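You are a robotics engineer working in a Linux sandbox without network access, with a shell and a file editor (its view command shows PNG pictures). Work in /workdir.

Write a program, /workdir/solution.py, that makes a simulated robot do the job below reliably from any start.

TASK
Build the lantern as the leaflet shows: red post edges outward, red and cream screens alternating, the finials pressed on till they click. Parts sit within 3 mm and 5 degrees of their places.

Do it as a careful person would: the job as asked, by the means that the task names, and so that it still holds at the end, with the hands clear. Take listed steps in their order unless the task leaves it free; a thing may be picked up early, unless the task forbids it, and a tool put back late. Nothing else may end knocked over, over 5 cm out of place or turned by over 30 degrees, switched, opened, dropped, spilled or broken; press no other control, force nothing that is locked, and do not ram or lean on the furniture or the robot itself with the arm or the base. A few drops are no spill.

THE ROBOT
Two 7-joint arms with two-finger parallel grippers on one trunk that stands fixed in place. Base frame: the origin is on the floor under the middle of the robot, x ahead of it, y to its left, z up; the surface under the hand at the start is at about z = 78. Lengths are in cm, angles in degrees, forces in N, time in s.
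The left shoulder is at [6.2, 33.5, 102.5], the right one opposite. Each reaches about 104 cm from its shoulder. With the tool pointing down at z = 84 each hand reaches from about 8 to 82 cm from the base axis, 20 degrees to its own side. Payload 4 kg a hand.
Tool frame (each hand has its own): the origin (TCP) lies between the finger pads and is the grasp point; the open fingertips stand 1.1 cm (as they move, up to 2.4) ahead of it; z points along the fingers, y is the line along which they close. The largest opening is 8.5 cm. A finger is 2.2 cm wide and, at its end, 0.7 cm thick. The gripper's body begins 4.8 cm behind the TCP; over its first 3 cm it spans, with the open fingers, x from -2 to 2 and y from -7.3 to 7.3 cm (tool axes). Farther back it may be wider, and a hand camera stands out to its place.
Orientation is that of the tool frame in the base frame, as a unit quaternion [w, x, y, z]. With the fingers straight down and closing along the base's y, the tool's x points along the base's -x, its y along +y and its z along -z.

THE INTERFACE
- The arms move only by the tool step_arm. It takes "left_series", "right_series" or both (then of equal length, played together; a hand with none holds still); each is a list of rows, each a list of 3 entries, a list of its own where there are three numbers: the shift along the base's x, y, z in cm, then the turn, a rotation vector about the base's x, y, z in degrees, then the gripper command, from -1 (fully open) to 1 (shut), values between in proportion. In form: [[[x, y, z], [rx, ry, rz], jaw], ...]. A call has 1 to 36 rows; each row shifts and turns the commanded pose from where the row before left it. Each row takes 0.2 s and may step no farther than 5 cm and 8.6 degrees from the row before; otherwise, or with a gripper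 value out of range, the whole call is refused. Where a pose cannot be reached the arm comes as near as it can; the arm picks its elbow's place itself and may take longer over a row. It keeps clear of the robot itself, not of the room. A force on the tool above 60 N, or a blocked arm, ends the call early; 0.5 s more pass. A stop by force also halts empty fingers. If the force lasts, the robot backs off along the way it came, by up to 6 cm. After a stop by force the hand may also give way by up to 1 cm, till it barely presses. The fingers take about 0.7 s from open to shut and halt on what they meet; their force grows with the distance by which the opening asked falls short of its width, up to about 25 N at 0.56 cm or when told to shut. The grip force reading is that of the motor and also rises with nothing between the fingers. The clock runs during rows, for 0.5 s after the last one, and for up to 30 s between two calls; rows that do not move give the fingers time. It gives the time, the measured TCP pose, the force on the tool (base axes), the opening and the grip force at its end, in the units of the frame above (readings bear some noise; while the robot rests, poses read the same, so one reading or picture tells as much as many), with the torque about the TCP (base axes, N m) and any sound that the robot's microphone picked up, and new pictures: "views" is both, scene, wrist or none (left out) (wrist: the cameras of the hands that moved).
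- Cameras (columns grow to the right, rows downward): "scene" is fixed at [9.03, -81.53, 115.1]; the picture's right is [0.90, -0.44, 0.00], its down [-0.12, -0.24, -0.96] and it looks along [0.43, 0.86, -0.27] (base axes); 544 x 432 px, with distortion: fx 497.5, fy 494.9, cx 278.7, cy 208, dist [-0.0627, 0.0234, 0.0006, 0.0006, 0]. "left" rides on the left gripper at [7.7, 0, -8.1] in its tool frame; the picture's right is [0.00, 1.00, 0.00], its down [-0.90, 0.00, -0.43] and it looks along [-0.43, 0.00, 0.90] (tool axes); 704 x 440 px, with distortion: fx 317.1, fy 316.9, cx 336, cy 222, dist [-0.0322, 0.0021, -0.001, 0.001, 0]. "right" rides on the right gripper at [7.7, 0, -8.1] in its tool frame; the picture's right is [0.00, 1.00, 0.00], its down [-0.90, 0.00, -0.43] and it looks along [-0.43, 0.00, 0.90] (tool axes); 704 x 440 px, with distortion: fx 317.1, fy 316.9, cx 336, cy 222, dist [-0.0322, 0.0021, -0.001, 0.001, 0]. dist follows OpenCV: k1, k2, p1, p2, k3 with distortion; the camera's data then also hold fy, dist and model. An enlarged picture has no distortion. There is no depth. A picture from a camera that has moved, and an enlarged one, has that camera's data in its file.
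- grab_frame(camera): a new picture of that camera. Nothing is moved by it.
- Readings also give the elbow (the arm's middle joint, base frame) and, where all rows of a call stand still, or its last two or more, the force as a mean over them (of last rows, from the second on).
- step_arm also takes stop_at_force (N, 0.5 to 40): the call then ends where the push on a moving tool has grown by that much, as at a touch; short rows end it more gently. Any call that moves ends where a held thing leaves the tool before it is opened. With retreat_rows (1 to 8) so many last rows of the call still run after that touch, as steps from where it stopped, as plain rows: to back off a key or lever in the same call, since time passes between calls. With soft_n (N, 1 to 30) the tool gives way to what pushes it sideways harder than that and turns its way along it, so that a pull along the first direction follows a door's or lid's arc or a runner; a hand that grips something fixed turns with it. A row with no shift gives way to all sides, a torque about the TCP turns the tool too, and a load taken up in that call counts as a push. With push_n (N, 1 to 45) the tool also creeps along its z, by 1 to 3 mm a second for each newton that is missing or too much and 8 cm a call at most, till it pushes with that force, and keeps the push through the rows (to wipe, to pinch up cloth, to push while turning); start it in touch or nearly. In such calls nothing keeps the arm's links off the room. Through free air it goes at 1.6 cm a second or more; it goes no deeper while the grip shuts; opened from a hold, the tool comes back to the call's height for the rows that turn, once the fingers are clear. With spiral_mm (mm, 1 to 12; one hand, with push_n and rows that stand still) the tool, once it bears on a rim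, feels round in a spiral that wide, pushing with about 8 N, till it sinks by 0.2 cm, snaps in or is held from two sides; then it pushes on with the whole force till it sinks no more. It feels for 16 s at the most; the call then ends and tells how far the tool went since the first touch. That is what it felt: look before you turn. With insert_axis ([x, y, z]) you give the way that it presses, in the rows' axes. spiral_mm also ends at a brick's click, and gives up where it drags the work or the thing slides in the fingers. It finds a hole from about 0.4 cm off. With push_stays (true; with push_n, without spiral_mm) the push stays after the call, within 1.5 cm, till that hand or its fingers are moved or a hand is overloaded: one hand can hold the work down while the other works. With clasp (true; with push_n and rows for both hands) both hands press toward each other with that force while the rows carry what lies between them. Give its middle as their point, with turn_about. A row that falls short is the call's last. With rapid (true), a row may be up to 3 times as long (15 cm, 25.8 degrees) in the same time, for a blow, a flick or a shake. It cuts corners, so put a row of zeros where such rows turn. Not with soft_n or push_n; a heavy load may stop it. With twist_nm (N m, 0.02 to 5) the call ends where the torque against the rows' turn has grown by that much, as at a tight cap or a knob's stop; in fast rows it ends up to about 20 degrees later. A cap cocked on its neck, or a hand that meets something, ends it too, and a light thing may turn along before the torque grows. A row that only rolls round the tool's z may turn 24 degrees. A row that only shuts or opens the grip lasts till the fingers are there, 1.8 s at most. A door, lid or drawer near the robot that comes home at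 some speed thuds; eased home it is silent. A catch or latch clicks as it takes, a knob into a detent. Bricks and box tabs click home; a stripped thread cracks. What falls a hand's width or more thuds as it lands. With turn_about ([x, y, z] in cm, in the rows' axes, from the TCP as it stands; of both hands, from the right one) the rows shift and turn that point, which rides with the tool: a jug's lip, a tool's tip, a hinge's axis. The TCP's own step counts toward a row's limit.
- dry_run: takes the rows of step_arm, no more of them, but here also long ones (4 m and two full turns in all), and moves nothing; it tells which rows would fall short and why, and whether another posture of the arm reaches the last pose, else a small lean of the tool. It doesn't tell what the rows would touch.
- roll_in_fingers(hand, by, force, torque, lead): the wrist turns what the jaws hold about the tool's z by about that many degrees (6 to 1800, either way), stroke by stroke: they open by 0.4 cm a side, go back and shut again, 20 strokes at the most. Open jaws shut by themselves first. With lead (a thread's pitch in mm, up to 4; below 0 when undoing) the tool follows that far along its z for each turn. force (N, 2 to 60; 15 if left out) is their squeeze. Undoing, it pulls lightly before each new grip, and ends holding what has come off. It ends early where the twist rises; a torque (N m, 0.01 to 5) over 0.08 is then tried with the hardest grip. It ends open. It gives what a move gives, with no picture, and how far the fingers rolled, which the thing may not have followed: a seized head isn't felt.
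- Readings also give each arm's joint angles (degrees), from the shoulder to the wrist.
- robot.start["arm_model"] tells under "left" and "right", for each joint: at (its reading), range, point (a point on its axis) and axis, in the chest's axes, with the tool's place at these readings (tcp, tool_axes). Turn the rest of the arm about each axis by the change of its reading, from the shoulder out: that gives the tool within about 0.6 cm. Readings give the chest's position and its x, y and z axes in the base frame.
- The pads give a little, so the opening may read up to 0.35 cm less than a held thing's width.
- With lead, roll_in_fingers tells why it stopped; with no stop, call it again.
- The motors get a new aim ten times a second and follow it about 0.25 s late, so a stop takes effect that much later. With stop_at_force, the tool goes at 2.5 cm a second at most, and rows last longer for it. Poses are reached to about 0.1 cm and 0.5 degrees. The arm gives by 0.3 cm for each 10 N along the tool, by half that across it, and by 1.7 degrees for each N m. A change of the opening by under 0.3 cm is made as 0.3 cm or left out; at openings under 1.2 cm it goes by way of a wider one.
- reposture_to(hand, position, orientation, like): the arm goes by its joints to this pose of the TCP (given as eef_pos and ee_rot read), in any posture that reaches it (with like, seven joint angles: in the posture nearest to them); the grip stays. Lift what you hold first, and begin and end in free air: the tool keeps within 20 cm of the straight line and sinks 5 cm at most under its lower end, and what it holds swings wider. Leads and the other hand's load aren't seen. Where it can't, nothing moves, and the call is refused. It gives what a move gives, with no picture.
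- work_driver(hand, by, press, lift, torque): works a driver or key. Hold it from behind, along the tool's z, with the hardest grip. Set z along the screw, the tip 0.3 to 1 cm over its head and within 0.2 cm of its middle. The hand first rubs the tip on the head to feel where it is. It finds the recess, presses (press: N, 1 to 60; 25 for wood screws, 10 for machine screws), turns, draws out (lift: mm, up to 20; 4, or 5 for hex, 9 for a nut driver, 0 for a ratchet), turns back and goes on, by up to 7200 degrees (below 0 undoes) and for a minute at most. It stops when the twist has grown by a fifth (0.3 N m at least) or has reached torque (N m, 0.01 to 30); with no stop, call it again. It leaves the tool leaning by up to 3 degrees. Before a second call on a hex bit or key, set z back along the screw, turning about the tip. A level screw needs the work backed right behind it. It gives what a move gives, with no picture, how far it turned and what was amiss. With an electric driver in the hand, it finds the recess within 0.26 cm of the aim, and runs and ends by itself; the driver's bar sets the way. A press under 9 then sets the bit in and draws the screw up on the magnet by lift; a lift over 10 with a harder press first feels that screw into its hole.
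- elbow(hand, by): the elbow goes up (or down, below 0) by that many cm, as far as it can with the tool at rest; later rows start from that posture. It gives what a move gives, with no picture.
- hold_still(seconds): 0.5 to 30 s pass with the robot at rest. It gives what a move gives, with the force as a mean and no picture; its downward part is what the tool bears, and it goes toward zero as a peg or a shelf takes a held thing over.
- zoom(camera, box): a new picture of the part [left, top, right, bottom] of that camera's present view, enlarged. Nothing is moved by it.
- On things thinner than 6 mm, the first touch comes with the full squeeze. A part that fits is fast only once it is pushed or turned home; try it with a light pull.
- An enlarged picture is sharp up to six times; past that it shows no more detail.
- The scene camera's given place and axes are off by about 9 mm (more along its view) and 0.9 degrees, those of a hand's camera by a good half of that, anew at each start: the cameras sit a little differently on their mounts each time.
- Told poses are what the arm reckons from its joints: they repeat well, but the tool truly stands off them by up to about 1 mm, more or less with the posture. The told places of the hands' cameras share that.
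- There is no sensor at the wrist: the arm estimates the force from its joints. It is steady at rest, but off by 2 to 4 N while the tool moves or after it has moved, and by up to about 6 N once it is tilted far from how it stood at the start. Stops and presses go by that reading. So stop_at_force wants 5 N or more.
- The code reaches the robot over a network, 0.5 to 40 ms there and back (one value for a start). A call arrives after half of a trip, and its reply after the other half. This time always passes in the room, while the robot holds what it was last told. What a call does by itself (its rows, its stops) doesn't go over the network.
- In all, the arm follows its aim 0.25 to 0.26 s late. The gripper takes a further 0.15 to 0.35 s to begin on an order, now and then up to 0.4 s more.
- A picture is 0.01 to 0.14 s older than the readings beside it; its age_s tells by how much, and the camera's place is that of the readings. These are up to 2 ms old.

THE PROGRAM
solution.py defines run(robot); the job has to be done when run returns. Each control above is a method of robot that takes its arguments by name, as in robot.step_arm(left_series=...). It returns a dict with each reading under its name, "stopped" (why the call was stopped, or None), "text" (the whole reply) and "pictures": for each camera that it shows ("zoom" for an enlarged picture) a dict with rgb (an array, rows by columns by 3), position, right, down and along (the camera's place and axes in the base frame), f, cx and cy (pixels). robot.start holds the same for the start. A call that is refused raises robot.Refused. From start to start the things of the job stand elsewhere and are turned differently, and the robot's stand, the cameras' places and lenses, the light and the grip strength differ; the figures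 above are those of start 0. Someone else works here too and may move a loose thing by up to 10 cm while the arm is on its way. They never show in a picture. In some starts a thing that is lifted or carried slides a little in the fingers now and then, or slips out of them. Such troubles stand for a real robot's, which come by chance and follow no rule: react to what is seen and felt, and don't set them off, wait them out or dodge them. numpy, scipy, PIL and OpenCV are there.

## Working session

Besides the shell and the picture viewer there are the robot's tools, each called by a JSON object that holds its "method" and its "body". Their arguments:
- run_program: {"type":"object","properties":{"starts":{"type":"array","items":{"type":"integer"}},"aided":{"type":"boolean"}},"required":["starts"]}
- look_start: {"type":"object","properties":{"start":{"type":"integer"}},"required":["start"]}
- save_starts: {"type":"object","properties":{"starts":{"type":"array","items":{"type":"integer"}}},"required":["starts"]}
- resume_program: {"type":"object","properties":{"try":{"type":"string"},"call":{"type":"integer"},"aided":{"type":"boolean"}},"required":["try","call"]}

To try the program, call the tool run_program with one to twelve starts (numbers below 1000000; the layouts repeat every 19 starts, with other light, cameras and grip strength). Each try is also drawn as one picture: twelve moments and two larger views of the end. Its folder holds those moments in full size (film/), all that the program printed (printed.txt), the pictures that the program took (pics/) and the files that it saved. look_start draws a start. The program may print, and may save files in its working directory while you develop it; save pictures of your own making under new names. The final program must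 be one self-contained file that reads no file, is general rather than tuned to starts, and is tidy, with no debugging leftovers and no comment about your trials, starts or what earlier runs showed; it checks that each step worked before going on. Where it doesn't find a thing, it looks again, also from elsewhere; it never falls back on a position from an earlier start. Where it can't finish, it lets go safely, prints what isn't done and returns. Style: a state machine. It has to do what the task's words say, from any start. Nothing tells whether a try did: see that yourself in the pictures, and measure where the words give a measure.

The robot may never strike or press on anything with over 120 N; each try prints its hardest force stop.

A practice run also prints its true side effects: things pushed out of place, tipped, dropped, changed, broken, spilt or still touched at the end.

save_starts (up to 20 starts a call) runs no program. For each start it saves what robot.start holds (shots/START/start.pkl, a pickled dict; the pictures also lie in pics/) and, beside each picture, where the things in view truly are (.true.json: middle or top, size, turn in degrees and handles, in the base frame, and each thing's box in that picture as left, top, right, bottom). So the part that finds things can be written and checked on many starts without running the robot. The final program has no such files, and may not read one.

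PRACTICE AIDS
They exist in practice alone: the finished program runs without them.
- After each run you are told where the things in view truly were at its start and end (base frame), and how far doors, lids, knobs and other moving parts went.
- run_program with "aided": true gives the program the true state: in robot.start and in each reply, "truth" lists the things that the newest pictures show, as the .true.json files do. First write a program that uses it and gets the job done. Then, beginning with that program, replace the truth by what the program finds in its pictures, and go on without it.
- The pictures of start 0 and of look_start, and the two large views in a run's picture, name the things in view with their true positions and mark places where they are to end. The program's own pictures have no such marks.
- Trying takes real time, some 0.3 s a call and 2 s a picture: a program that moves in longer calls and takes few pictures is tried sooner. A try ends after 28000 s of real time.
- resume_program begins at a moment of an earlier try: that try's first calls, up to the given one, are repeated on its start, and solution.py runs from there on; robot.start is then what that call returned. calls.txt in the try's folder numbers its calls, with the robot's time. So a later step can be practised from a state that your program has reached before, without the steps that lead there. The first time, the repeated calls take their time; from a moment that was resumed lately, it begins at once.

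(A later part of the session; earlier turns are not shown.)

View /tmp/a.png

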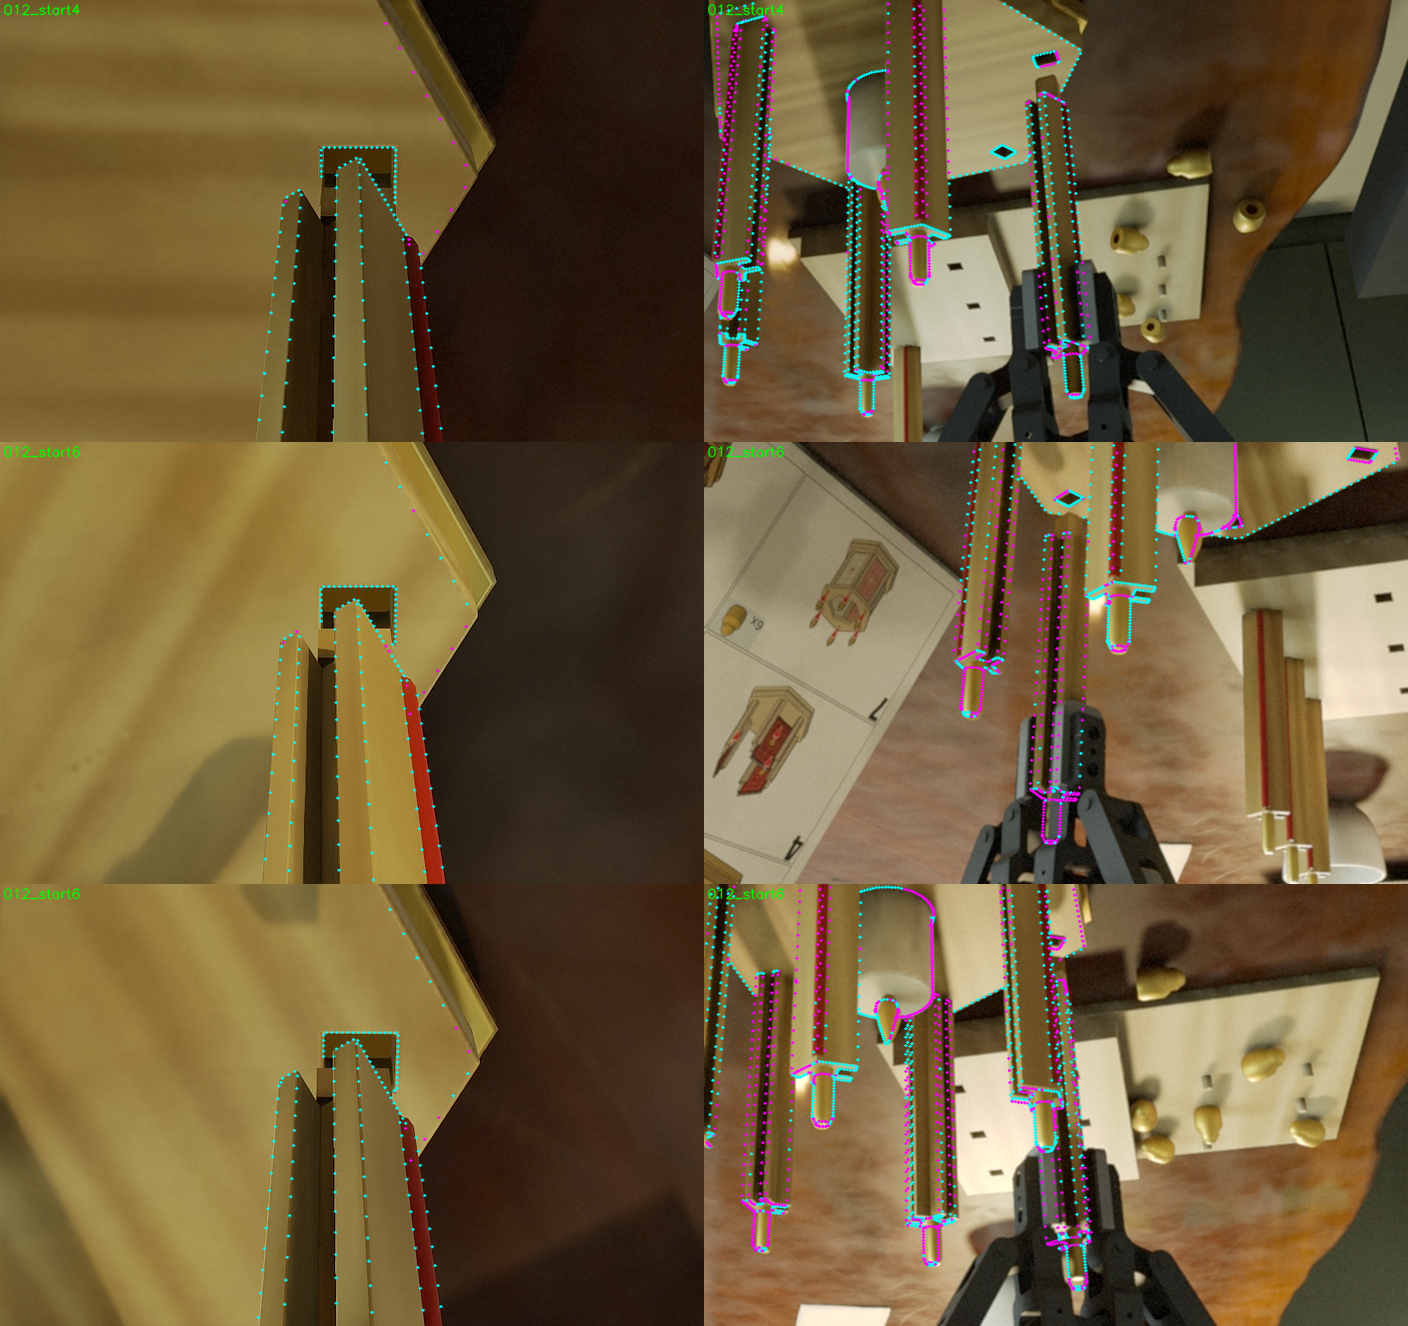

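```bash
cd /workdir && wc -l src/*.py dev/* && cat src/a_geometry.py src/b_shapes.py
```

```text
   310 src/a_geometry.py
   167 src/b_shapes.py
   294 src/c_vision.py
   342 src/d_arm.py
   238 src/e_parts.py
   278 src/f_bench.py
   111 src/g_plan.py
   439 src/h_job.py
    99 src/z_debug.py
    17 dev/build.py
    41 dev/e1.py
    62 dev/e2.py
    37 dev/e3.py
    22 dev/e4.py
    15 dev/e5.py
    22 dev/e6.py
     3 dev/lg.sh
    18 dev/mont.py
    80 dev/replay.py
    14 dev/sm.py
    53 dev/vl.py
    61 dev/xlib.py
  2723 total
"""Builds the six-sided lantern in the leaflet's order.

Candle, posts, red screens, cream screens, top ring, finials.  Things are found by fitting
their outlines to the pictures of the hand cameras, whose mounts are measured first.  Every
part is looked at before it is taken, in the fingers before it is set in, and again after.
Lengths are in cm, angles in degrees, forces in N.
"""
import enum
import functools
import itertools
import math

import cv2
import numpy as np
from scipy import ndimage
from scipy.spatial.transform import Rotation

# ------------------------------------------------------------------------------ geometry

UP = np.array([0.0, 0.0, 1.0])
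TOOL_DOWN = np.diag([-1.0, 1.0, -1.0])


def vec(*values):
    return np.array(values, float)


def norm(v):
    return np.linalg.norm(v, axis=-1)


def unit(v):
    return v / np.maximum(norm(v), 1e-12)[..., None]


def wrap(angle, period=360.0):
    return (angle + period / 2) % period - period / 2


def heading(angle):
    return vec(math.cos(math.radians(angle)), math.sin(math.radians(angle)), 0)


def azimuth(v):
    return math.degrees(math.atan2(v[1], v[0]))


def angle_between(a, b):
    return math.degrees(math.acos(np.clip(unit(a) @ unit(b), -1, 1)))


def turn(rotvec):
    """The matrix of a rotation vector."""
    return cv2.Rodrigues(np.radians(np.asarray(rotvec, float)))[0]


def rotvec_of(matrix):
    return np.degrees(Rotation.from_matrix(matrix).as_rotvec())


def swing(a, b):
    """The shortest rotation that takes direction a to direction b."""
    return turn(unit(np.cross(a, b)) * angle_between(a, b))


def tool_axes(yaw, tilt=0.0):
    """Fingers down, closing across the heading yaw, then tipped toward that heading."""
    return turn([0, 0, yaw]) @ turn([0, -tilt, 0]) @ TOOL_DOWN


class Pose:
    """A frame: its origin p and its axes, the columns of R."""

    def __init__(self, p=(0, 0, 0), R=None):
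        self.p = np.array(p, float)
        self.R = np.eye(3) if R is None else R

    @staticmethod
    def flat(p, yaw=0.0):
        return Pose(p, turn([0, 0, yaw]))

    @staticmethod
    def lying(p, direction):
        """A frame whose z lies level along the heading and whose x points up."""
        z = heading(direction)
        return Pose(p, np.column_stack([UP, np.cross(z, UP), z]))

    def __matmul__(self, other):
        if isinstance(other, Pose):
            return Pose(self.p + self.R @ other.p, self.R @ other.R)
        return np.asarray(other, float) @ self.R.T + self.p

    def inv(self):
        return Pose(-self.p @ self.R, self.R.T)

    def shifted(self, shift):
        return Pose(self.p + shift, self.R)

    def raised(self, height):
        return self.shifted(height * UP)

    def backed(self, distance):
        return self.shifted(-distance * self.axis)

    def spun(self, yaw):
        """Turned about its own z."""
        return Pose(self.p, self.R @ turn([0, 0, yaw]))

    def turned(self, rotation, about):
        return Pose(about + rotation @ (self.p - about), rotation @ self.R)

    def nudged(self, step, frame):
        """Moved by three shifts and three turns in the given frame."""
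        return frame @ Pose(step[:3], turn(step[3:])) @ frame.inv() @ self

    def angle_to(self, other):
        return float(norm(rotvec_of(self.R.T @ other.R)))

    @property
    def yaw(self):
        return azimuth(self.R[:, 0])

    @property
    def axis(self):
        return self.R[:, 2]

    @property
    def lean(self):
        return angle_between(self.axis, UP)


def polygon(radius, sides=6, phase=0.0):
    return np.array([radius * heading(phase + 360 * k / sides)[:2] for k in range(sides)])


CIRCLE = polygon(1.0, 48)


def rectangle(x0, x1, y0, y1):
    return np.array([[x0, y0], [x1, y0], [x1, y1], [x0, y1]], float)


def placed(corners, yaw, shift=(0, 0)):
    """A flat outline, shifted and then turned about the origin."""
    return (corners + shift) @ turn([0, 0, yaw])[:2, :2].T


class Prism:
    """A convex outline (anticlockwise) between two heights, kept as its bounding planes."""

    def __init__(self, corners, low, high):
        along = unit(np.roll(corners, -1, 0) - corners)
        sides = np.column_stack([along[:, 1], -along[:, 0], 0 * along[:, 0]])
        self.normals = np.vstack([sides, UP, -UP])
        self.offsets = np.r_[(sides[:, :2] * corners).sum(1), high, -low]
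        self.plan, self.low, self.high = corners, low, high
        self.corners = np.array([[x, y, z] for z in (low, high) for x, y in corners])

    def distance(self, points):
        """Never more than the true distance; below zero inside."""
        beyond = points @ self.normals.T - self.offsets
        side, level = beyond[..., :-2].max(-1), beyond[..., -2:].max(-1)
        return np.where((side > 0) & (level > 0), np.hypot(side, level), np.maximum(side, level))

    def hides(self, points, eye, grow):
        """Which sight lines from the points to the eye pass through it."""
        start = points @ self.normals.T - self.offsets - grow
        rate = (self.normals @ eye - self.offsets - grow) - start
        crossing = -start / np.where(np.abs(rate) < 1e-9, 1e-9, rate)
        enter = np.where(rate < 0, crossing, 0).max(1)
        leave = np.where(rate >= 0, crossing, 1).min(1)
        return np.maximum(enter, 0) < np.minimum(leave, 1)


class Shape:
    """What a thing shows (edges and turned surfaces about z) and what it fills (prisms)."""

    def __init__(self):
        self.edges, self.profiles, self.prisms = [], [], []

    def loop(self, corners, z):
        points = np.column_stack([corners, np.full(len(corners), float(z))])
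        self.edges += list(zip(points, np.roll(points, -1, 0)))
        return self

    def uprights(self, corners, low, high):
        self.edges += [(vec(x, y, low), vec(x, y, high)) for x, y in corners]
        return self

    def solid(self, corners, low, high):
        self.prisms.append(Prism(corners, low, high))
        return self

    def block(self, corners, low, high):
        self.loop(corners, low).loop(corners, high).uprights(corners, low, high)
        return self.solid(corners, low, high)

    def turned(self, profile, centre=(0, 0)):
        """An upright round surface, given as (height, radius) pairs from below."""
        self.profiles.append((np.array(profile, float), vec(*centre, 0)))
        return self

    def add(self, other, pose):
        """Joins an upright shape to it."""
        self.edges += [(pose @ a, pose @ b) for a, b in other.edges]
        self.profiles += [(profile, pose @ centre) for profile, centre in other.profiles]
        for prism in other.prisms:
            self.solid(placed(prism.plan, pose.yaw) + pose.p[:2], prism.low + pose.p[2], prism.high + pose.p[2])
        return self

    def corners(self):
        return np.vstack([prism.corners for prism in self.prisms])

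    def balls(self):
        """Points along the edges of its prisms, as balls without a radius."""
        points = []
        for prism in self.prisms:
            low, high = np.split(prism.corners, 2)
            for a, b in zip([*low, *high, *low], [*np.roll(low, 1, 0), *np.roll(high, 1, 0), *high]):
                points.append(np.linspace(a, b, 2 + int(norm(b - a) / 1.5)))
        points = np.unique(np.vstack(points).round(2), axis=0)
        return np.column_stack([points, np.zeros(len(points))])

    def outline(self, eye, step):
        """Points on its edges and contours as seen from the eye, with their directions."""
        points, tangents = [], []
        if self.edges:
            starts, ends = np.swapaxes(self.edges, 0, 1)
            counts = np.clip(np.rint(norm(ends - starts) / step), 1, 24).astype(int)
            owner = np.repeat(np.arange(len(counts)), counts)
            shares = (np.arange(len(owner)) - (np.cumsum(counts) - counts)[owner] + 0.5) / counts[owner]
            points.append(starts[owner] + shares[:, None] * (ends - starts)[owner])
            tangents.append(unit(ends - starts)[owner])
        for profile, centre in self.profiles:
            contour = turned_contour(profile, eye - centre, step)
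            points.append(contour[0] + centre)
            tangents.append(contour[1])
        return np.vstack(points), np.vstack(tangents)


def cones(profile):
    """For each stretch of a surface about z, the points of the two circles that bound it."""
    rings = [np.column_stack([radius * CIRCLE, np.full(len(CIRCLE), z)]) for z, radius in profile]
    return [np.vstack(pair) for pair in zip(rings, rings[1:])]


def turned_contour(profile, eye, step):
    """The silhouette of a surface about z: the rim of the union of its cones, as seen."""
    forward = unit(vec(0, 0, profile[:, 0].mean()) - eye)
    right = unit(np.cross(forward, vec(0.31, 0.53, 0.79)))
    screen = np.column_stack([right, np.cross(forward, right)])
    points, tangents, outside, hulls = [], [], [], []

    def flatten(world):
        return (world - eye) @ screen / ((world - eye) @ forward)[:, None] * norm(eye)

    for cone in cones(profile):
        rim = cone[cv2.convexHull(np.float32(100 * flatten(cone)), returnPoints=False)[:, 0]]
        sides, hull = np.roll(rim, -1, 0) - rim, flatten(rim)
        outward = unit(np.roll(hull, -1, 0) - hull)[:, ::-1] * [1, -1]
        ends = np.cumsum(norm(sides))
        marks = np.arange(step / 2, ends[-1], step)
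        index = np.searchsorted(ends, marks)
        tangents.append(unit(sides)[index])
        points.append((rim + sides)[index] - tangents[-1] * (ends[index] - marks)[:, None])
        outside.append(flatten(points[-1]) + 0.02 * outward[index])
        hulls.append((outward, (outward * hull).sum(1)))
    outside = np.vstack(outside)
    seen = np.all([(outside @ outward.T - offsets).max(1) > 0 for outward, offsets in hulls], axis=0)
    return np.vstack(points)[seen], np.vstack(tangents)[seen]


class Thing:
    """A shape at a pose."""

    def __init__(self, shape, pose, colour=None):
        self.shape, self.pose, self.colour = shape, pose, colour

    def at(self, pose):
        return Thing(self.shape, pose, self.colour)

    def distance(self, points):
        local = self.pose.inv() @ points
        return np.min([prism.distance(local) for prism in self.shape.prisms], axis=0)

    def hides(self, points, eye, grow):
        frame = self.pose.inv()
        local, eye = frame @ points, frame @ eye
        return np.any([prism.hides(local, eye, grow) for prism in self.shape.prisms], axis=0)

    @property
    def corners(self):
        return self.pose @ self.shape.corners

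    @property
    def middle(self):
        corners = self.shape.corners
        return self.pose @ ((corners.min(0) + corners.max(0)) / 2)

    @property
    def balls(self):
        return np.column_stack([self.pose @ self.shape.balls[:, :3], self.shape.balls[:, 3]])

    @property
    def lying(self):
        return self.pose.lean > 45


# --------------------------------------------------------------------- the kit and the hand

TABLE_Z = 78.0
BOARD = 0.8                 # thickness of the trays
RACK_TOP = 2.5              # the posts' block, over the table
BASE_HEIGHT = 2.7
WELL_DEPTH = 1.5
SOCKET_RADIUS = 8.0         # the circle of the posts
BAY_RADIUS = SOCKET_RADIUS * math.cos(math.radians(30))
POST_BODY, TENON, PIN = 12.0, 1.5, 2.0
SCREEN_WIDTH, SCREEN_THICK, SCREEN_HEIGHT = 7.0, 0.4, 11.8
RING_THICK, RING_REST = 1.0, 2.0
CANDLE_RADIUS, CANDLE_BODY, CANDLE_HEIGHT = 2.0, 5.7, 8.1
FINIAL_RADIUS, FINIAL_HEIGHT = 0.9, 2.47

RACK_PLACES = [(x, y) for x in (-3.5, 3.5) for y in (-7, 0, 7)]
PEG_PLACES = [(x, y) for x in (-17.5, -11.5) for y in (-1.5, 3.5, 8.5)]
SLOT_ROWS = (12.5, 17.0, 21.5)
SLOT_PLACES = [(x, y) for x in SLOT_ROWS for y in (-5.2, 5.2)]
POST_BOARD = rectangle(-20.5, 6.5, -11, 11)
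SCREEN_BOARD = rectangle(-9, 24, -11, 11)


def make_base():
    """Origin in the middle of its top, x toward a socket."""
    shape = Shape().loop(polygon(9.7), 0).solid(polygon(9.7), -BASE_HEIGHT, 0)
    shape.solid(polygon(10.2), -BASE_HEIGHT, -1.8).loop(polygon(2.12, 24), 0)
    for k in range(6):
        shape.loop(placed(rectangle(-0.55, 0.55, -0.45, 0.45), 60 * k, (SOCKET_RADIUS, 0)), 0)
    return shape


def make_ring():
    """Origin in the middle of its underside, x toward a hole."""
    outer, inner = polygon(9.8), polygon(5.73, 6, 30)
    shape = Shape().loop(outer, RING_THICK).loop(inner, RING_THICK)
    for k in range(6):
        shape.loop(placed(rectangle(-0.45, 0.45, -0.45, 0.45), 60 * k, (SOCKET_RADIUS, 0)), RING_THICK)
        piece = np.array([inner[5], 8.487 * heading(-30)[:2], outer[0], 8.487 * heading(30)[:2], inner[0]])
        shape.solid(placed(piece, 60 * k), 0, RING_THICK)
    return shape


def make_pin():
    """The brass pin on a post, in the post's frame."""
    top = POST_BODY + PIN
    shape = Shape().turned([(POST_BODY + 0.3, 0.345), (top - 0.25, 0.345), (top, 0.225)])
    return shape.loop(polygon(0.225, 12), top).solid(polygon(0.34, 8), POST_BODY, top - 0.2)


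def make_post():
    """Origin at its shoulder, x toward the red edge, z toward the pin."""
    half = np.array([[0.007, 1.188], [-0.283, 1.02], [0.007, 0.518],
                     [-0.452, 0.253], [-0.742, 0.755], [-0.98, 0.618]])
    section = np.vstack([[[0.693, 0]], half, [[-0.624, 0]], half[::-1] * [1, -1]])
    shape = Shape().loop(section, POST_BODY).loop(section, 0)
    shape.uprights(section[[1, 2, 5, 6, 8, 9, 12, 13]], 0, POST_BODY)
    shape.uprights([[0.79, 0], [0.575, 0.205], [0.575, -0.205]], 0.2, POST_BODY - 0.2)
    shape.solid(section[[0, 1, 6, 8, 13]], 0, POST_BODY)
    return shape.solid(rectangle(-0.5, 0.5, -0.4, 0.4), -TENON, 0).add(make_pin(), Pose())


def make_screen():
    """Origin in the middle of its foot, x square to its faces."""
    plan = rectangle(-SCREEN_THICK / 2, SCREEN_THICK / 2, -SCREEN_WIDTH / 2, SCREEN_WIDTH / 2)
    shape = Shape().block(plan, 0, SCREEN_HEIGHT)
    panel = rectangle(-SCREEN_WIDTH / 2 + 0.6, SCREEN_WIDTH / 2 - 0.6, 0.6, SCREEN_HEIGHT - 0.6)
    for x in (-SCREEN_THICK / 2, SCREEN_THICK / 2):
        corners = np.column_stack([np.full(4, x), panel])
        shape.edges += list(zip(corners, np.roll(corners, -1, 0)))
    return shape


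def make_flame():
    shape = Shape().turned([(6.2, 0.45), (6.5, 0.5), (CANDLE_HEIGHT, 0.08)])
    return shape.solid(polygon(0.42), CANDLE_BODY, 6.8).solid(polygon(0.08), 6.8, CANDLE_HEIGHT)


def make_candle():
    shape = Shape().turned([(0, CANDLE_RADIUS), (CANDLE_BODY, CANDLE_RADIUS)])
    return shape.solid(polygon(CANDLE_RADIUS, 12), 0, CANDLE_BODY).add(make_flame(), Pose())


def make_finial():
    shape = Shape().turned([(0, 0.78), (0.2, FINIAL_RADIUS), (1.33, FINIAL_RADIUS), (1.72, 0.61),
                            (2.04, 0.6), (FINIAL_HEIGHT, 0.17)])
    return shape.solid(polygon(0.88, 12), 0.1, 1.4).solid(polygon(0.58, 8), 1.4, 2.3)


def make_post_tray():
    """Origin on the table amid the posts, x away from the finials' pegs."""
    shape = Shape().loop(POST_BOARD, BOARD).solid(POST_BOARD, 0, BOARD)
    block = rectangle(-6.5, 6.5, -11, 11)
    shape.loop(block, RACK_TOP).solid(block, 0, RACK_TOP)
    for place in PEG_PLACES:
        shape.solid(polygon(0.3) + place, 0, BOARD + 0.9)
    return shape


def make_screen_tray():
    """Origin on the table under the ring's place, x toward the screens."""
    shape = Shape().loop(SCREEN_BOARD, BOARD).solid(SCREEN_BOARD, 0, BOARD)
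    for y in (-4, 4):
        shape.solid(rectangle(-8, 8, y - 0.6, y + 0.6), 0, RING_REST)
    for x in SLOT_ROWS:
        shape.solid(rectangle(x - 0.8, x + 0.8, -10, 10), 0, 2.8)
    return shape


BASE, RING, POST, SCREEN = make_base(), make_ring(), make_post(), make_screen()
CANDLE, FLAME, FINIAL, POST_PIN = make_candle(), make_flame(), make_finial(), make_pin()
POST_TRAY, SCREEN_TRAY = make_post_tray(), make_screen_tray()

HAND = Shape().solid(rectangle(-5, 10, -8, 8), -36, 3)
UNKNOWN = Shape().solid(rectangle(0, 120, -90, 90), 0, 24)      # what may stand on a table not yet seen
OPEN = 8.5


def fingertip(opening):
    """How far the fingertips stand ahead of the TCP."""
    return math.sqrt(5.715 ** 2 - (opening / 2 - 0.6) ** 2) - 3.295


@functools.lru_cache(maxsize=64)
def fingers_shape(opening):
    """The two fingers as they block the hand camera's view, in the tool frame."""
    shape, tip, inner = Shape(), fingertip(opening), opening / 2
    for sign in (1, -1):
        for half, y0, y1, z0, z1 in ((1.1, inner, inner + 0.65, tip - 3.8, tip),
                                     (0.75, inner, inner + 1.25, tip - 4.2, tip - 0.65),
                                     (1.4, inner, inner + 2.6, tip - 8, tip - 3.6),
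                                     (1.95, inner + 1.6, 7.3, -10, tip - 4.2)):
            shape.solid(rectangle(-half, half, *sorted((sign * y0, sign * y1))), z0, z1)
    return shape


@functools.lru_cache(maxsize=64)
def hand_balls(opening):
    """The hand as balls (x, y, z, radius) in the tool frame; the pads' corners are sharp."""
    tip, inner, balls = fingertip(opening), opening / 2, []
    knuckle = vec(6.0, -6.2 - 2.5 * opening / OPEN)
    for sign in (1, -1):
        balls += [(x, sign * (inner + y), tip - z, 0) for x in np.linspace(-1.1, 1.1, 7)
                  for y in (0, 0.33, 0.65) for z in (0, 0.6, 1.3, 2.4, 3.8) if z == 0 or y != 0.33]
        balls += [(x, sign * (inner + 1.25), tip - z, 0) for x in (-0.75, 0, 0.75) for z in (0.65, 1.5, 3)]
        balls += [(x, sign * y, z, 1.0) for x in (-0.9, 0.9)
                  for y, z in np.linspace(vec(inner + 1.4, tip - 4.8), knuckle, 5)]
        balls += [(0, sign * y, -6.9, 2.1) for y in (1, 3)] + [(5.2, sign * 2.6, -14.5, 2.8)]
    balls += [(0, 0, -z, 4.6) for z in (12.5, 16, 20, 24, 28, 32)]
    balls += [(x, 0, -9.8, 2.2) for x in (-3.2, 0, 3.2)] + [(7.8, 0, -9.4, 2.2), (6, 0, -11.5, 2)]
    return np.array(balls)


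def clearance(balls, poses, obstacles, enough=4.0):
    """For each pose, the least gap between the balls and the obstacles or the table."""
    centres = np.array([pose @ balls[:, :3] for pose in poses])
    radii = np.broadcast_to(balls[:, 3], centres.shape[:2])
    gaps = np.minimum(centres[..., 2] - TABLE_Z - radii, enough)
    for obstacle in obstacles:
        corners = obstacle.corners
        beyond = np.maximum(corners.min(0) - centres, centres - corners.max(0)).max(-1)
        near = beyond - radii < gaps
        if near.any():
            gaps[near] = np.minimum(gaps[near], obstacle.distance(centres[near]) - radii[near])
    return gaps.min(1)
```

```bash
cd /workdir && cat src/c_vision.py
```

```text
# -------------------------------------------------------------------------------- vision

class View:
    """A picture of a hand camera, with the hand's pose and the correction of the mount."""

    def __init__(self, picture, tool, opening, lens, mount):
        self.rgb = np.float32(picture["rgb"])
        self.smooth = cv2.GaussianBlur(self.rgb, (0, 0), 0.8)
        self.size = vec(self.rgb.shape[1], self.rgb.shape[0])
        self.focal = vec(picture["f"], picture.get("fy", picture["f"]))
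        self.centre = vec(picture["cx"], picture["cy"]) - 0.5
        self.dist = np.array(picture.get("dist", np.zeros(5)), float)
        left, _, right = np.linalg.svd(np.column_stack([picture[k] for k in ("right", "down", "along")]))
        self.told = Pose(tool @ lens, left @ right)
        self.tool = tool
        self.fingers = Thing(fingers_shape(opening), tool)
        self.remount(mount)

    def remount(self, mount):
        self.camera = self.tool @ mount @ self.tool.inv() @ self.told
        self.eye = self.camera.p

    def project(self, points):
        local = self.camera.inv() @ points
        depth = np.maximum(local[..., 2], 0.5)
        x, y = np.clip(local[..., 0] / depth, -2, 2), np.clip(local[..., 1] / depth, -2, 2)
        k1, k2, p1, p2, k3 = self.dist
        r2 = x * x + y * y
        gain = 1 + r2 * (k1 + r2 * (k2 + r2 * k3))
        bent = np.stack([x * gain + 2 * p1 * x * y + p2 * (r2 + 2 * x * x),
                         y * gain + p1 * (r2 + 2 * y * y) + 2 * p2 * x * y], -1)
        return np.where(local[..., 2:] > 0.5, bent * self.focal + self.centre, -1e4)

    def contains(self, pixels, margin=2.0):
        return np.all((pixels > margin) & (pixels < self.size - 1 - margin), axis=-1)

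    def shows(self, points, others=()):
        """Which points are in the picture and not behind the fingers or the other things."""
        seen = self.contains(self.project(points)) & ~self.fingers.hides(points, self.eye, 0.08)
        for other in others:
            seen &= ~other.hides(points, self.eye, -0.03)
        return seen

    def sample(self, pixels, image=None):
        grid = np.float32(pixels).reshape(len(pixels), -1, 2)
        image = self.smooth if image is None else image
        values = cv2.remap(image, grid, None, cv2.INTER_LINEAR, borderMode=cv2.BORDER_REPLICATE)
        return values.reshape(*pixels.shape[:-1], 3)

    def colours(self, points, others=()):
        """The colours at those of the points that it shows."""
        points = points[self.shows(points, others)]
        return self.sample(self.project(points)) if len(points) else np.zeros((0, 3))

    def scale(self, point):
        """Pixels to the cm at that point."""
        return self.focal[0] / norm(point - self.eye)


class Trace:
    """The colour steps across a thing's visible edges in one view."""

    def __init__(self, thing, view, others, reach):
        scale = view.scale(thing.middle)
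        eye = thing.pose.inv() @ view.eye
        points, tangents = thing.shape.outline(eye, max(3.0 / scale, 0.08))
        points, tangents = thing.pose @ points, tangents @ thing.pose.R.T
        seen = view.shows(points, others)
        if thing.shape is not FINIAL:
            seen &= ~thing.hides(points, view.eye, -0.03)
        points, tangents = points[seen], tangents[seen]
        self.view, self.points, self.scale = view, points, scale
        if not len(points):
            return
        pixels = view.project(points)
        along = unit(view.project(points + 0.01 * tangents) - pixels)
        self.pixels, self.normals = pixels, along[:, ::-1] * [1, -1]
        self.rates = np.stack([((view.project(points + 0.01 * e) - pixels) * self.normals).sum(1)
                               for e in np.eye(3)], 1) / 0.01
        self.half = int(np.clip(reach * scale, 4, 120))
        offsets = np.arange(-self.half - 1, self.half + 2)
        line = pixels[:, None] + offsets[:, None] * self.normals[:, None]
        colours = sum(view.sample(line + shift * along[:, None]) for shift in (-1.2, 0, 1.2)) / 3
        self.steps = norm(colours[:, 2:] - colours[:, :-2])
        contrast = self.steps / (6 + 0.04 * colours[:, 1:-1].mean(-1))
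        self.evidence = contrast ** 2 / (1 + contrast ** 2)
        self.peaks = np.zeros_like(self.steps, bool)
        self.peaks[:, 1:-1] = (self.steps[:, 1:-1] > self.steps[:, :-2]) & (self.steps[:, 1:-1] >= self.steps[:, 2:])

    def jacobian(self, frame, pivot):
        """Pixels across the edges for each cm and degree of motion in that frame."""
        lever = np.cross(self.points - pivot, self.rates)
        return np.hstack([self.rates @ frame, np.radians(lever @ frame)])

    def nearest(self, spread):
        """For each point, the offset of the likeliest edge and the trust in it."""
        offsets = np.arange(-self.half, self.half + 1)
        liking = self.peaks * self.evidence * np.exp(-0.5 * (offsets / spread) ** 2)
        best = np.clip(liking.argmax(1), 1, len(offsets) - 2)
        rows = np.arange(len(best))
        before, at, after = (self.steps[rows, best + k] for k in (-1, 0, 1))
        fine = np.clip(0.5 * (before - after) / np.minimum(before - 2 * at + after, -1e-6), -0.5, 0.5)
        return offsets[best] + fine, self.evidence[rows, best] * self.peaks[rows, best]


def traces_of(thing, views, others, reach):
    traces = [Trace(thing, view, others, reach) for view in views]
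    return [trace for trace in traces if len(trace.points) >= 6]


def agreement(thing, views, others=()):
    """The share of its visible outline along which the pictures show an edge."""
    hits = []
    for trace in traces_of(thing, views, others, 0):
        tolerance = max(1.0, 0.04 * trace.scale)
        offsets, trust = trace.nearest(tolerance)
        hits.append(trust * (np.abs(offsets) < 1.3 * tolerance))
    return float(np.concatenate(hits).mean()) if hits else 0.0


class Fit:
    """Moves a thing onto its edges in the views.

    slack is how far it may be off: three shifts and three turns in the frame, by default its own.
    """

    def __init__(self, thing, views, slack, others=(), frame=None):
        self.thing, self.views, self.others = thing, views, others
        self.slack = np.maximum(np.array(slack, float), 1e-4)
        self.start, self.frame, self.step = thing.pose, frame or thing.pose, np.zeros(6)
        radius = norm(thing.corners - self.frame.p).max()
        self.reach = self.slack[:3].max() + radius * math.radians(self.slack[3:].max())
        self.random = np.random.default_rng(0)
        self.score = 0.0

    def advance(self, step):
        self.step = self.step + step
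        self.thing = self.thing.at(self.start.nudged(self.step, self.frame))

    def jacobian(self, trace):
        return trace.jacobian(self.frame.R, self.frame @ self.step[:3])

    def search(self, share):
        """Takes the best of many poses within that share of the slack."""
        tries = self.random.normal(size=(1500, 6)) * self.slack * share
        tries[0] = 0
        merit, count = np.zeros(len(tries)), 0
        for trace in traces_of(self.thing, self.views, self.others, 2.5 * self.reach * share):
            blur = max(0.7, 0.12 * self.reach * share * trace.scale)
            ridge = ndimage.maximum_filter1d(trace.evidence * trace.peaks, int(blur) | 1, axis=1)
            ridge = ndimage.gaussian_filter1d(ridge, blur / 2 + 0.4, axis=1)
            some = np.arange(0, len(ridge), 1 + len(ridge) // 250)
            columns = np.rint(self.jacobian(trace)[some] @ tries.T).astype(int) + trace.half
            merit += ridge[some[:, None], np.clip(columns, 0, 2 * trace.half)].sum(0)
            count += len(some)
        merit = merit / max(count, 1) - 0.003 * (((self.step + tries) / self.slack) ** 2).sum(1)
        self.advance(tries[merit.argmax()])
        self.score = merit.max()
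        return self

    def polish(self):
        """Narrows the search, then settles by least squares; the score is the agreement."""
        self.search(0.45).search(0.2)
        for spread in (0.15, 0.1, 0.06, 0.04, 0.04):
            system, pull = np.diag(self.slack ** -2.0), -self.step / self.slack ** 2
            for trace in traces_of(self.thing, self.views, self.others, 3 * spread):
                offsets, weights = weighted_offsets(trace, spread)
                jacobian = self.jacobian(trace)
                system += jacobian.T @ (weights[:, None] * jacobian)
                pull += jacobian.T @ (weights * offsets)
            self.advance(np.linalg.solve(system, pull))
        self.score = agreement(self.thing, self.views, self.others)
        return self


def best_fit(fits, keep=3):
    """Of several first guesses, the thing that agrees best with the views, and its agreement."""
    hopeful = sorted((each.search(1.0) for each in fits), key=lambda each: -each.score)[:keep]
    best = max((each.polish() for each in hopeful), key=lambda each: each.score)
    return best.thing, best.score


def fit(thing, views, slack, others=(), frame=None):
    return best_fit([Fit(thing, views, slack, others, frame)])


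def weighted_offsets(trace, spread):
    """Offsets to the nearest edges, and weights that discount those beyond the spread."""
    spread = max(1.0, spread * trace.scale)
    offsets, trust = trace.nearest(spread)
    noise = max(1.0, 0.04 * trace.scale)
    return offsets, trust / (1 + (offsets / spread) ** 2) ** 2 / noise ** 2 * min(1.0, 40 / len(offsets))


def measure_mount(thing, views, others, mount):
    """Corrects the camera's mount so that views from several sides agree on one flat thing.

    The thing is first fitted in each view alone; those fits lead the joint one to the right edges.
    """
    slack = vec(2, 2, 0.01, 0.02, 0.02, 5, 0.4, 0.4, 0.4, 0.6, 0.6, 0.6)
    start, first, step = thing.pose, mount, np.zeros(12)
    lens = Pose(views[0].tool.inv() @ views[0].told.p)
    alone = {view: view.camera.inv() @ fit(thing, [view], (0.6, 0.6, 0.4, 0.5, 0.5, 1.2), others)[0].pose
             for view in views}
    for stage, spread in enumerate((1.0, 0.4, 0.2, 0.1, 0.1, 0.06, 0.04, 0.04)):
        system, pull = np.diag(slack ** -2.0), -step / slack ** 2
        for trace in traces_of(thing, views, others, 3 * spread):
            view = trace.view
            if stage < 4:
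                pixels = view.project(view.camera @ alone[view] @ thing.pose.inv() @ trace.points)
                offsets = ((pixels - trace.pixels) * trace.normals).sum(1)
                weights = 40 / len(offsets) / (1 + (offsets / (spread * trace.scale)) ** 2) ** 2
            else:
                offsets, weights = weighted_offsets(trace, spread)
            jacobian = np.hstack([trace.jacobian(thing.pose.R, thing.pose.p), -trace.jacobian(view.tool.R, view.eye)])
            system += jacobian.T @ (weights[:, None] * jacobian)
            pull += jacobian.T @ (weights * offsets)
        step = step + np.linalg.solve(system, pull)
        thing, mount = thing.at(start.nudged(step[:6], start)), first.nudged(step[6:], lens)
        for view in views:
            view.remount(mount)
    return thing, mount


def at_height(eye, points, height):
    """Where the sight lines through the points come to that height."""
    return eye + (points - eye) * (height - eye[2]) / (points[..., 2:] - eye[2])


class Plan:
    """A view redrawn from straight above, true for things at one height."""

    def __init__(self, view, height, low, high, cell, others=()):
        self.low, self.cell, self.height, self.eye = np.array(low, float), cell, height, view.eye
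        x, y = np.meshgrid(np.arange(low[0], high[0], cell), np.arange(low[1], high[1], cell))
        points = np.stack([x, y, np.full_like(x, height)], -1)
        self.points = points.reshape(-1, 3)
        self.valid = view.shows(self.points, others).reshape(x.shape)
        blur = max(0.6, 0.4 * cell * view.scale(points.mean((0, 1))))
        self.rgb = view.sample(view.project(points), cv2.GaussianBlur(view.rgb, (0, 0), blur))

    def point(self, row, column):
        return np.r_[self.low + self.cell * vec(column, row), self.height]

    def behind(self, thing):
        """The cells whose sight lines meet the thing before the table."""
        return thing.hides(at_height(self.eye, self.points, TABLE_Z), self.eye, 0.1).reshape(self.valid.shape)

    def cover(self, thing):
        """The cells that the first of a thing's round surfaces covers."""
        mask = np.zeros(self.valid.shape, np.uint8)
        for cone in cones(thing.shape.profiles[0][0]):
            cells = (at_height(self.eye, thing.pose @ cone, self.height)[:, :2] - self.low) / self.cell
            cv2.fillConvexPoly(mask, cv2.convexHull(np.int32(np.rint(16 * cells))), 255, cv2.LINE_AA, 4)
        return np.clip(np.float32(mask) / 127.5 - 1, 0, 1)

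    def overlap(self, thing, likeness, reach):
        """Slides a round thing by up to so many cells over a map of what looks like it; gives it
        where it covers that best and leaves least of it over around itself, and how well."""
        inside = self.cover(thing)
        around = cv2.dilate(inside, cv2.getStructuringElement(cv2.MORPH_ELLIPSE, (11, 11))) - inside

        def under(values, mask):
            return cv2.matchTemplate(np.pad(np.float32(values * self.valid), reach), mask, cv2.TM_CCORR)

        score = under(likeness, inside) / (np.maximum(under(1, inside), 0.7 * inside.sum()) + under(likeness, around))
        row, column = np.unravel_index(score.argmax(), score.shape)
        return thing.at(thing.pose.shifted(self.cell * vec(column - reach, row - reach, 0))), float(score.max())

    def match(self, loops, yaws):
        """The best flat pose for outlines that are light on their left, and its score."""
        light = cv2.GaussianBlur(np.log(self.rgb[..., 1] + 12), (0, 0), 0.7)
        slope = np.stack(np.gradient(light)[::-1], -1)
        slope *= (ndimage.binary_erosion(self.valid, iterations=2) / np.hypot(norm(slope), 0.07))[..., None]
        points, normals = [], []
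        for corners in loops:
            for a, b in zip(corners, np.roll(corners, -1, 0)):
                count = max(2, round(norm(b - a) / self.cell))
                points.append(a + np.outer((np.arange(count) + 0.5) / count, b - a))
                normals.append(np.tile(unit(b - a)[::-1] * [-1, 1], (count, 1)))
        points, normals = np.vstack(points), np.vstack(normals)
        half = int(norm(points).max() / self.cell) + 2
        best = (-1.0, None)
        for yaw in yaws:
            cells = np.rint(placed(points, yaw) / self.cell).astype(int) + half
            kernel = np.zeros((2 * half + 1, 2 * half + 1, 2))
            np.add.at(kernel, (cells[:, 1], cells[:, 0]), placed(normals, yaw) / len(points))
            score = sum(cv2.filter2D(np.float64(slope[..., k]), -1, kernel[..., k], borderType=cv2.BORDER_CONSTANT)
                        for k in (0, 1))
            if score.max() > best[0]:
                best = (score.max(), Pose.flat(self.point(*np.unravel_index(score.argmax(), score.shape)), yaw))
        return best[1], best[0]
```

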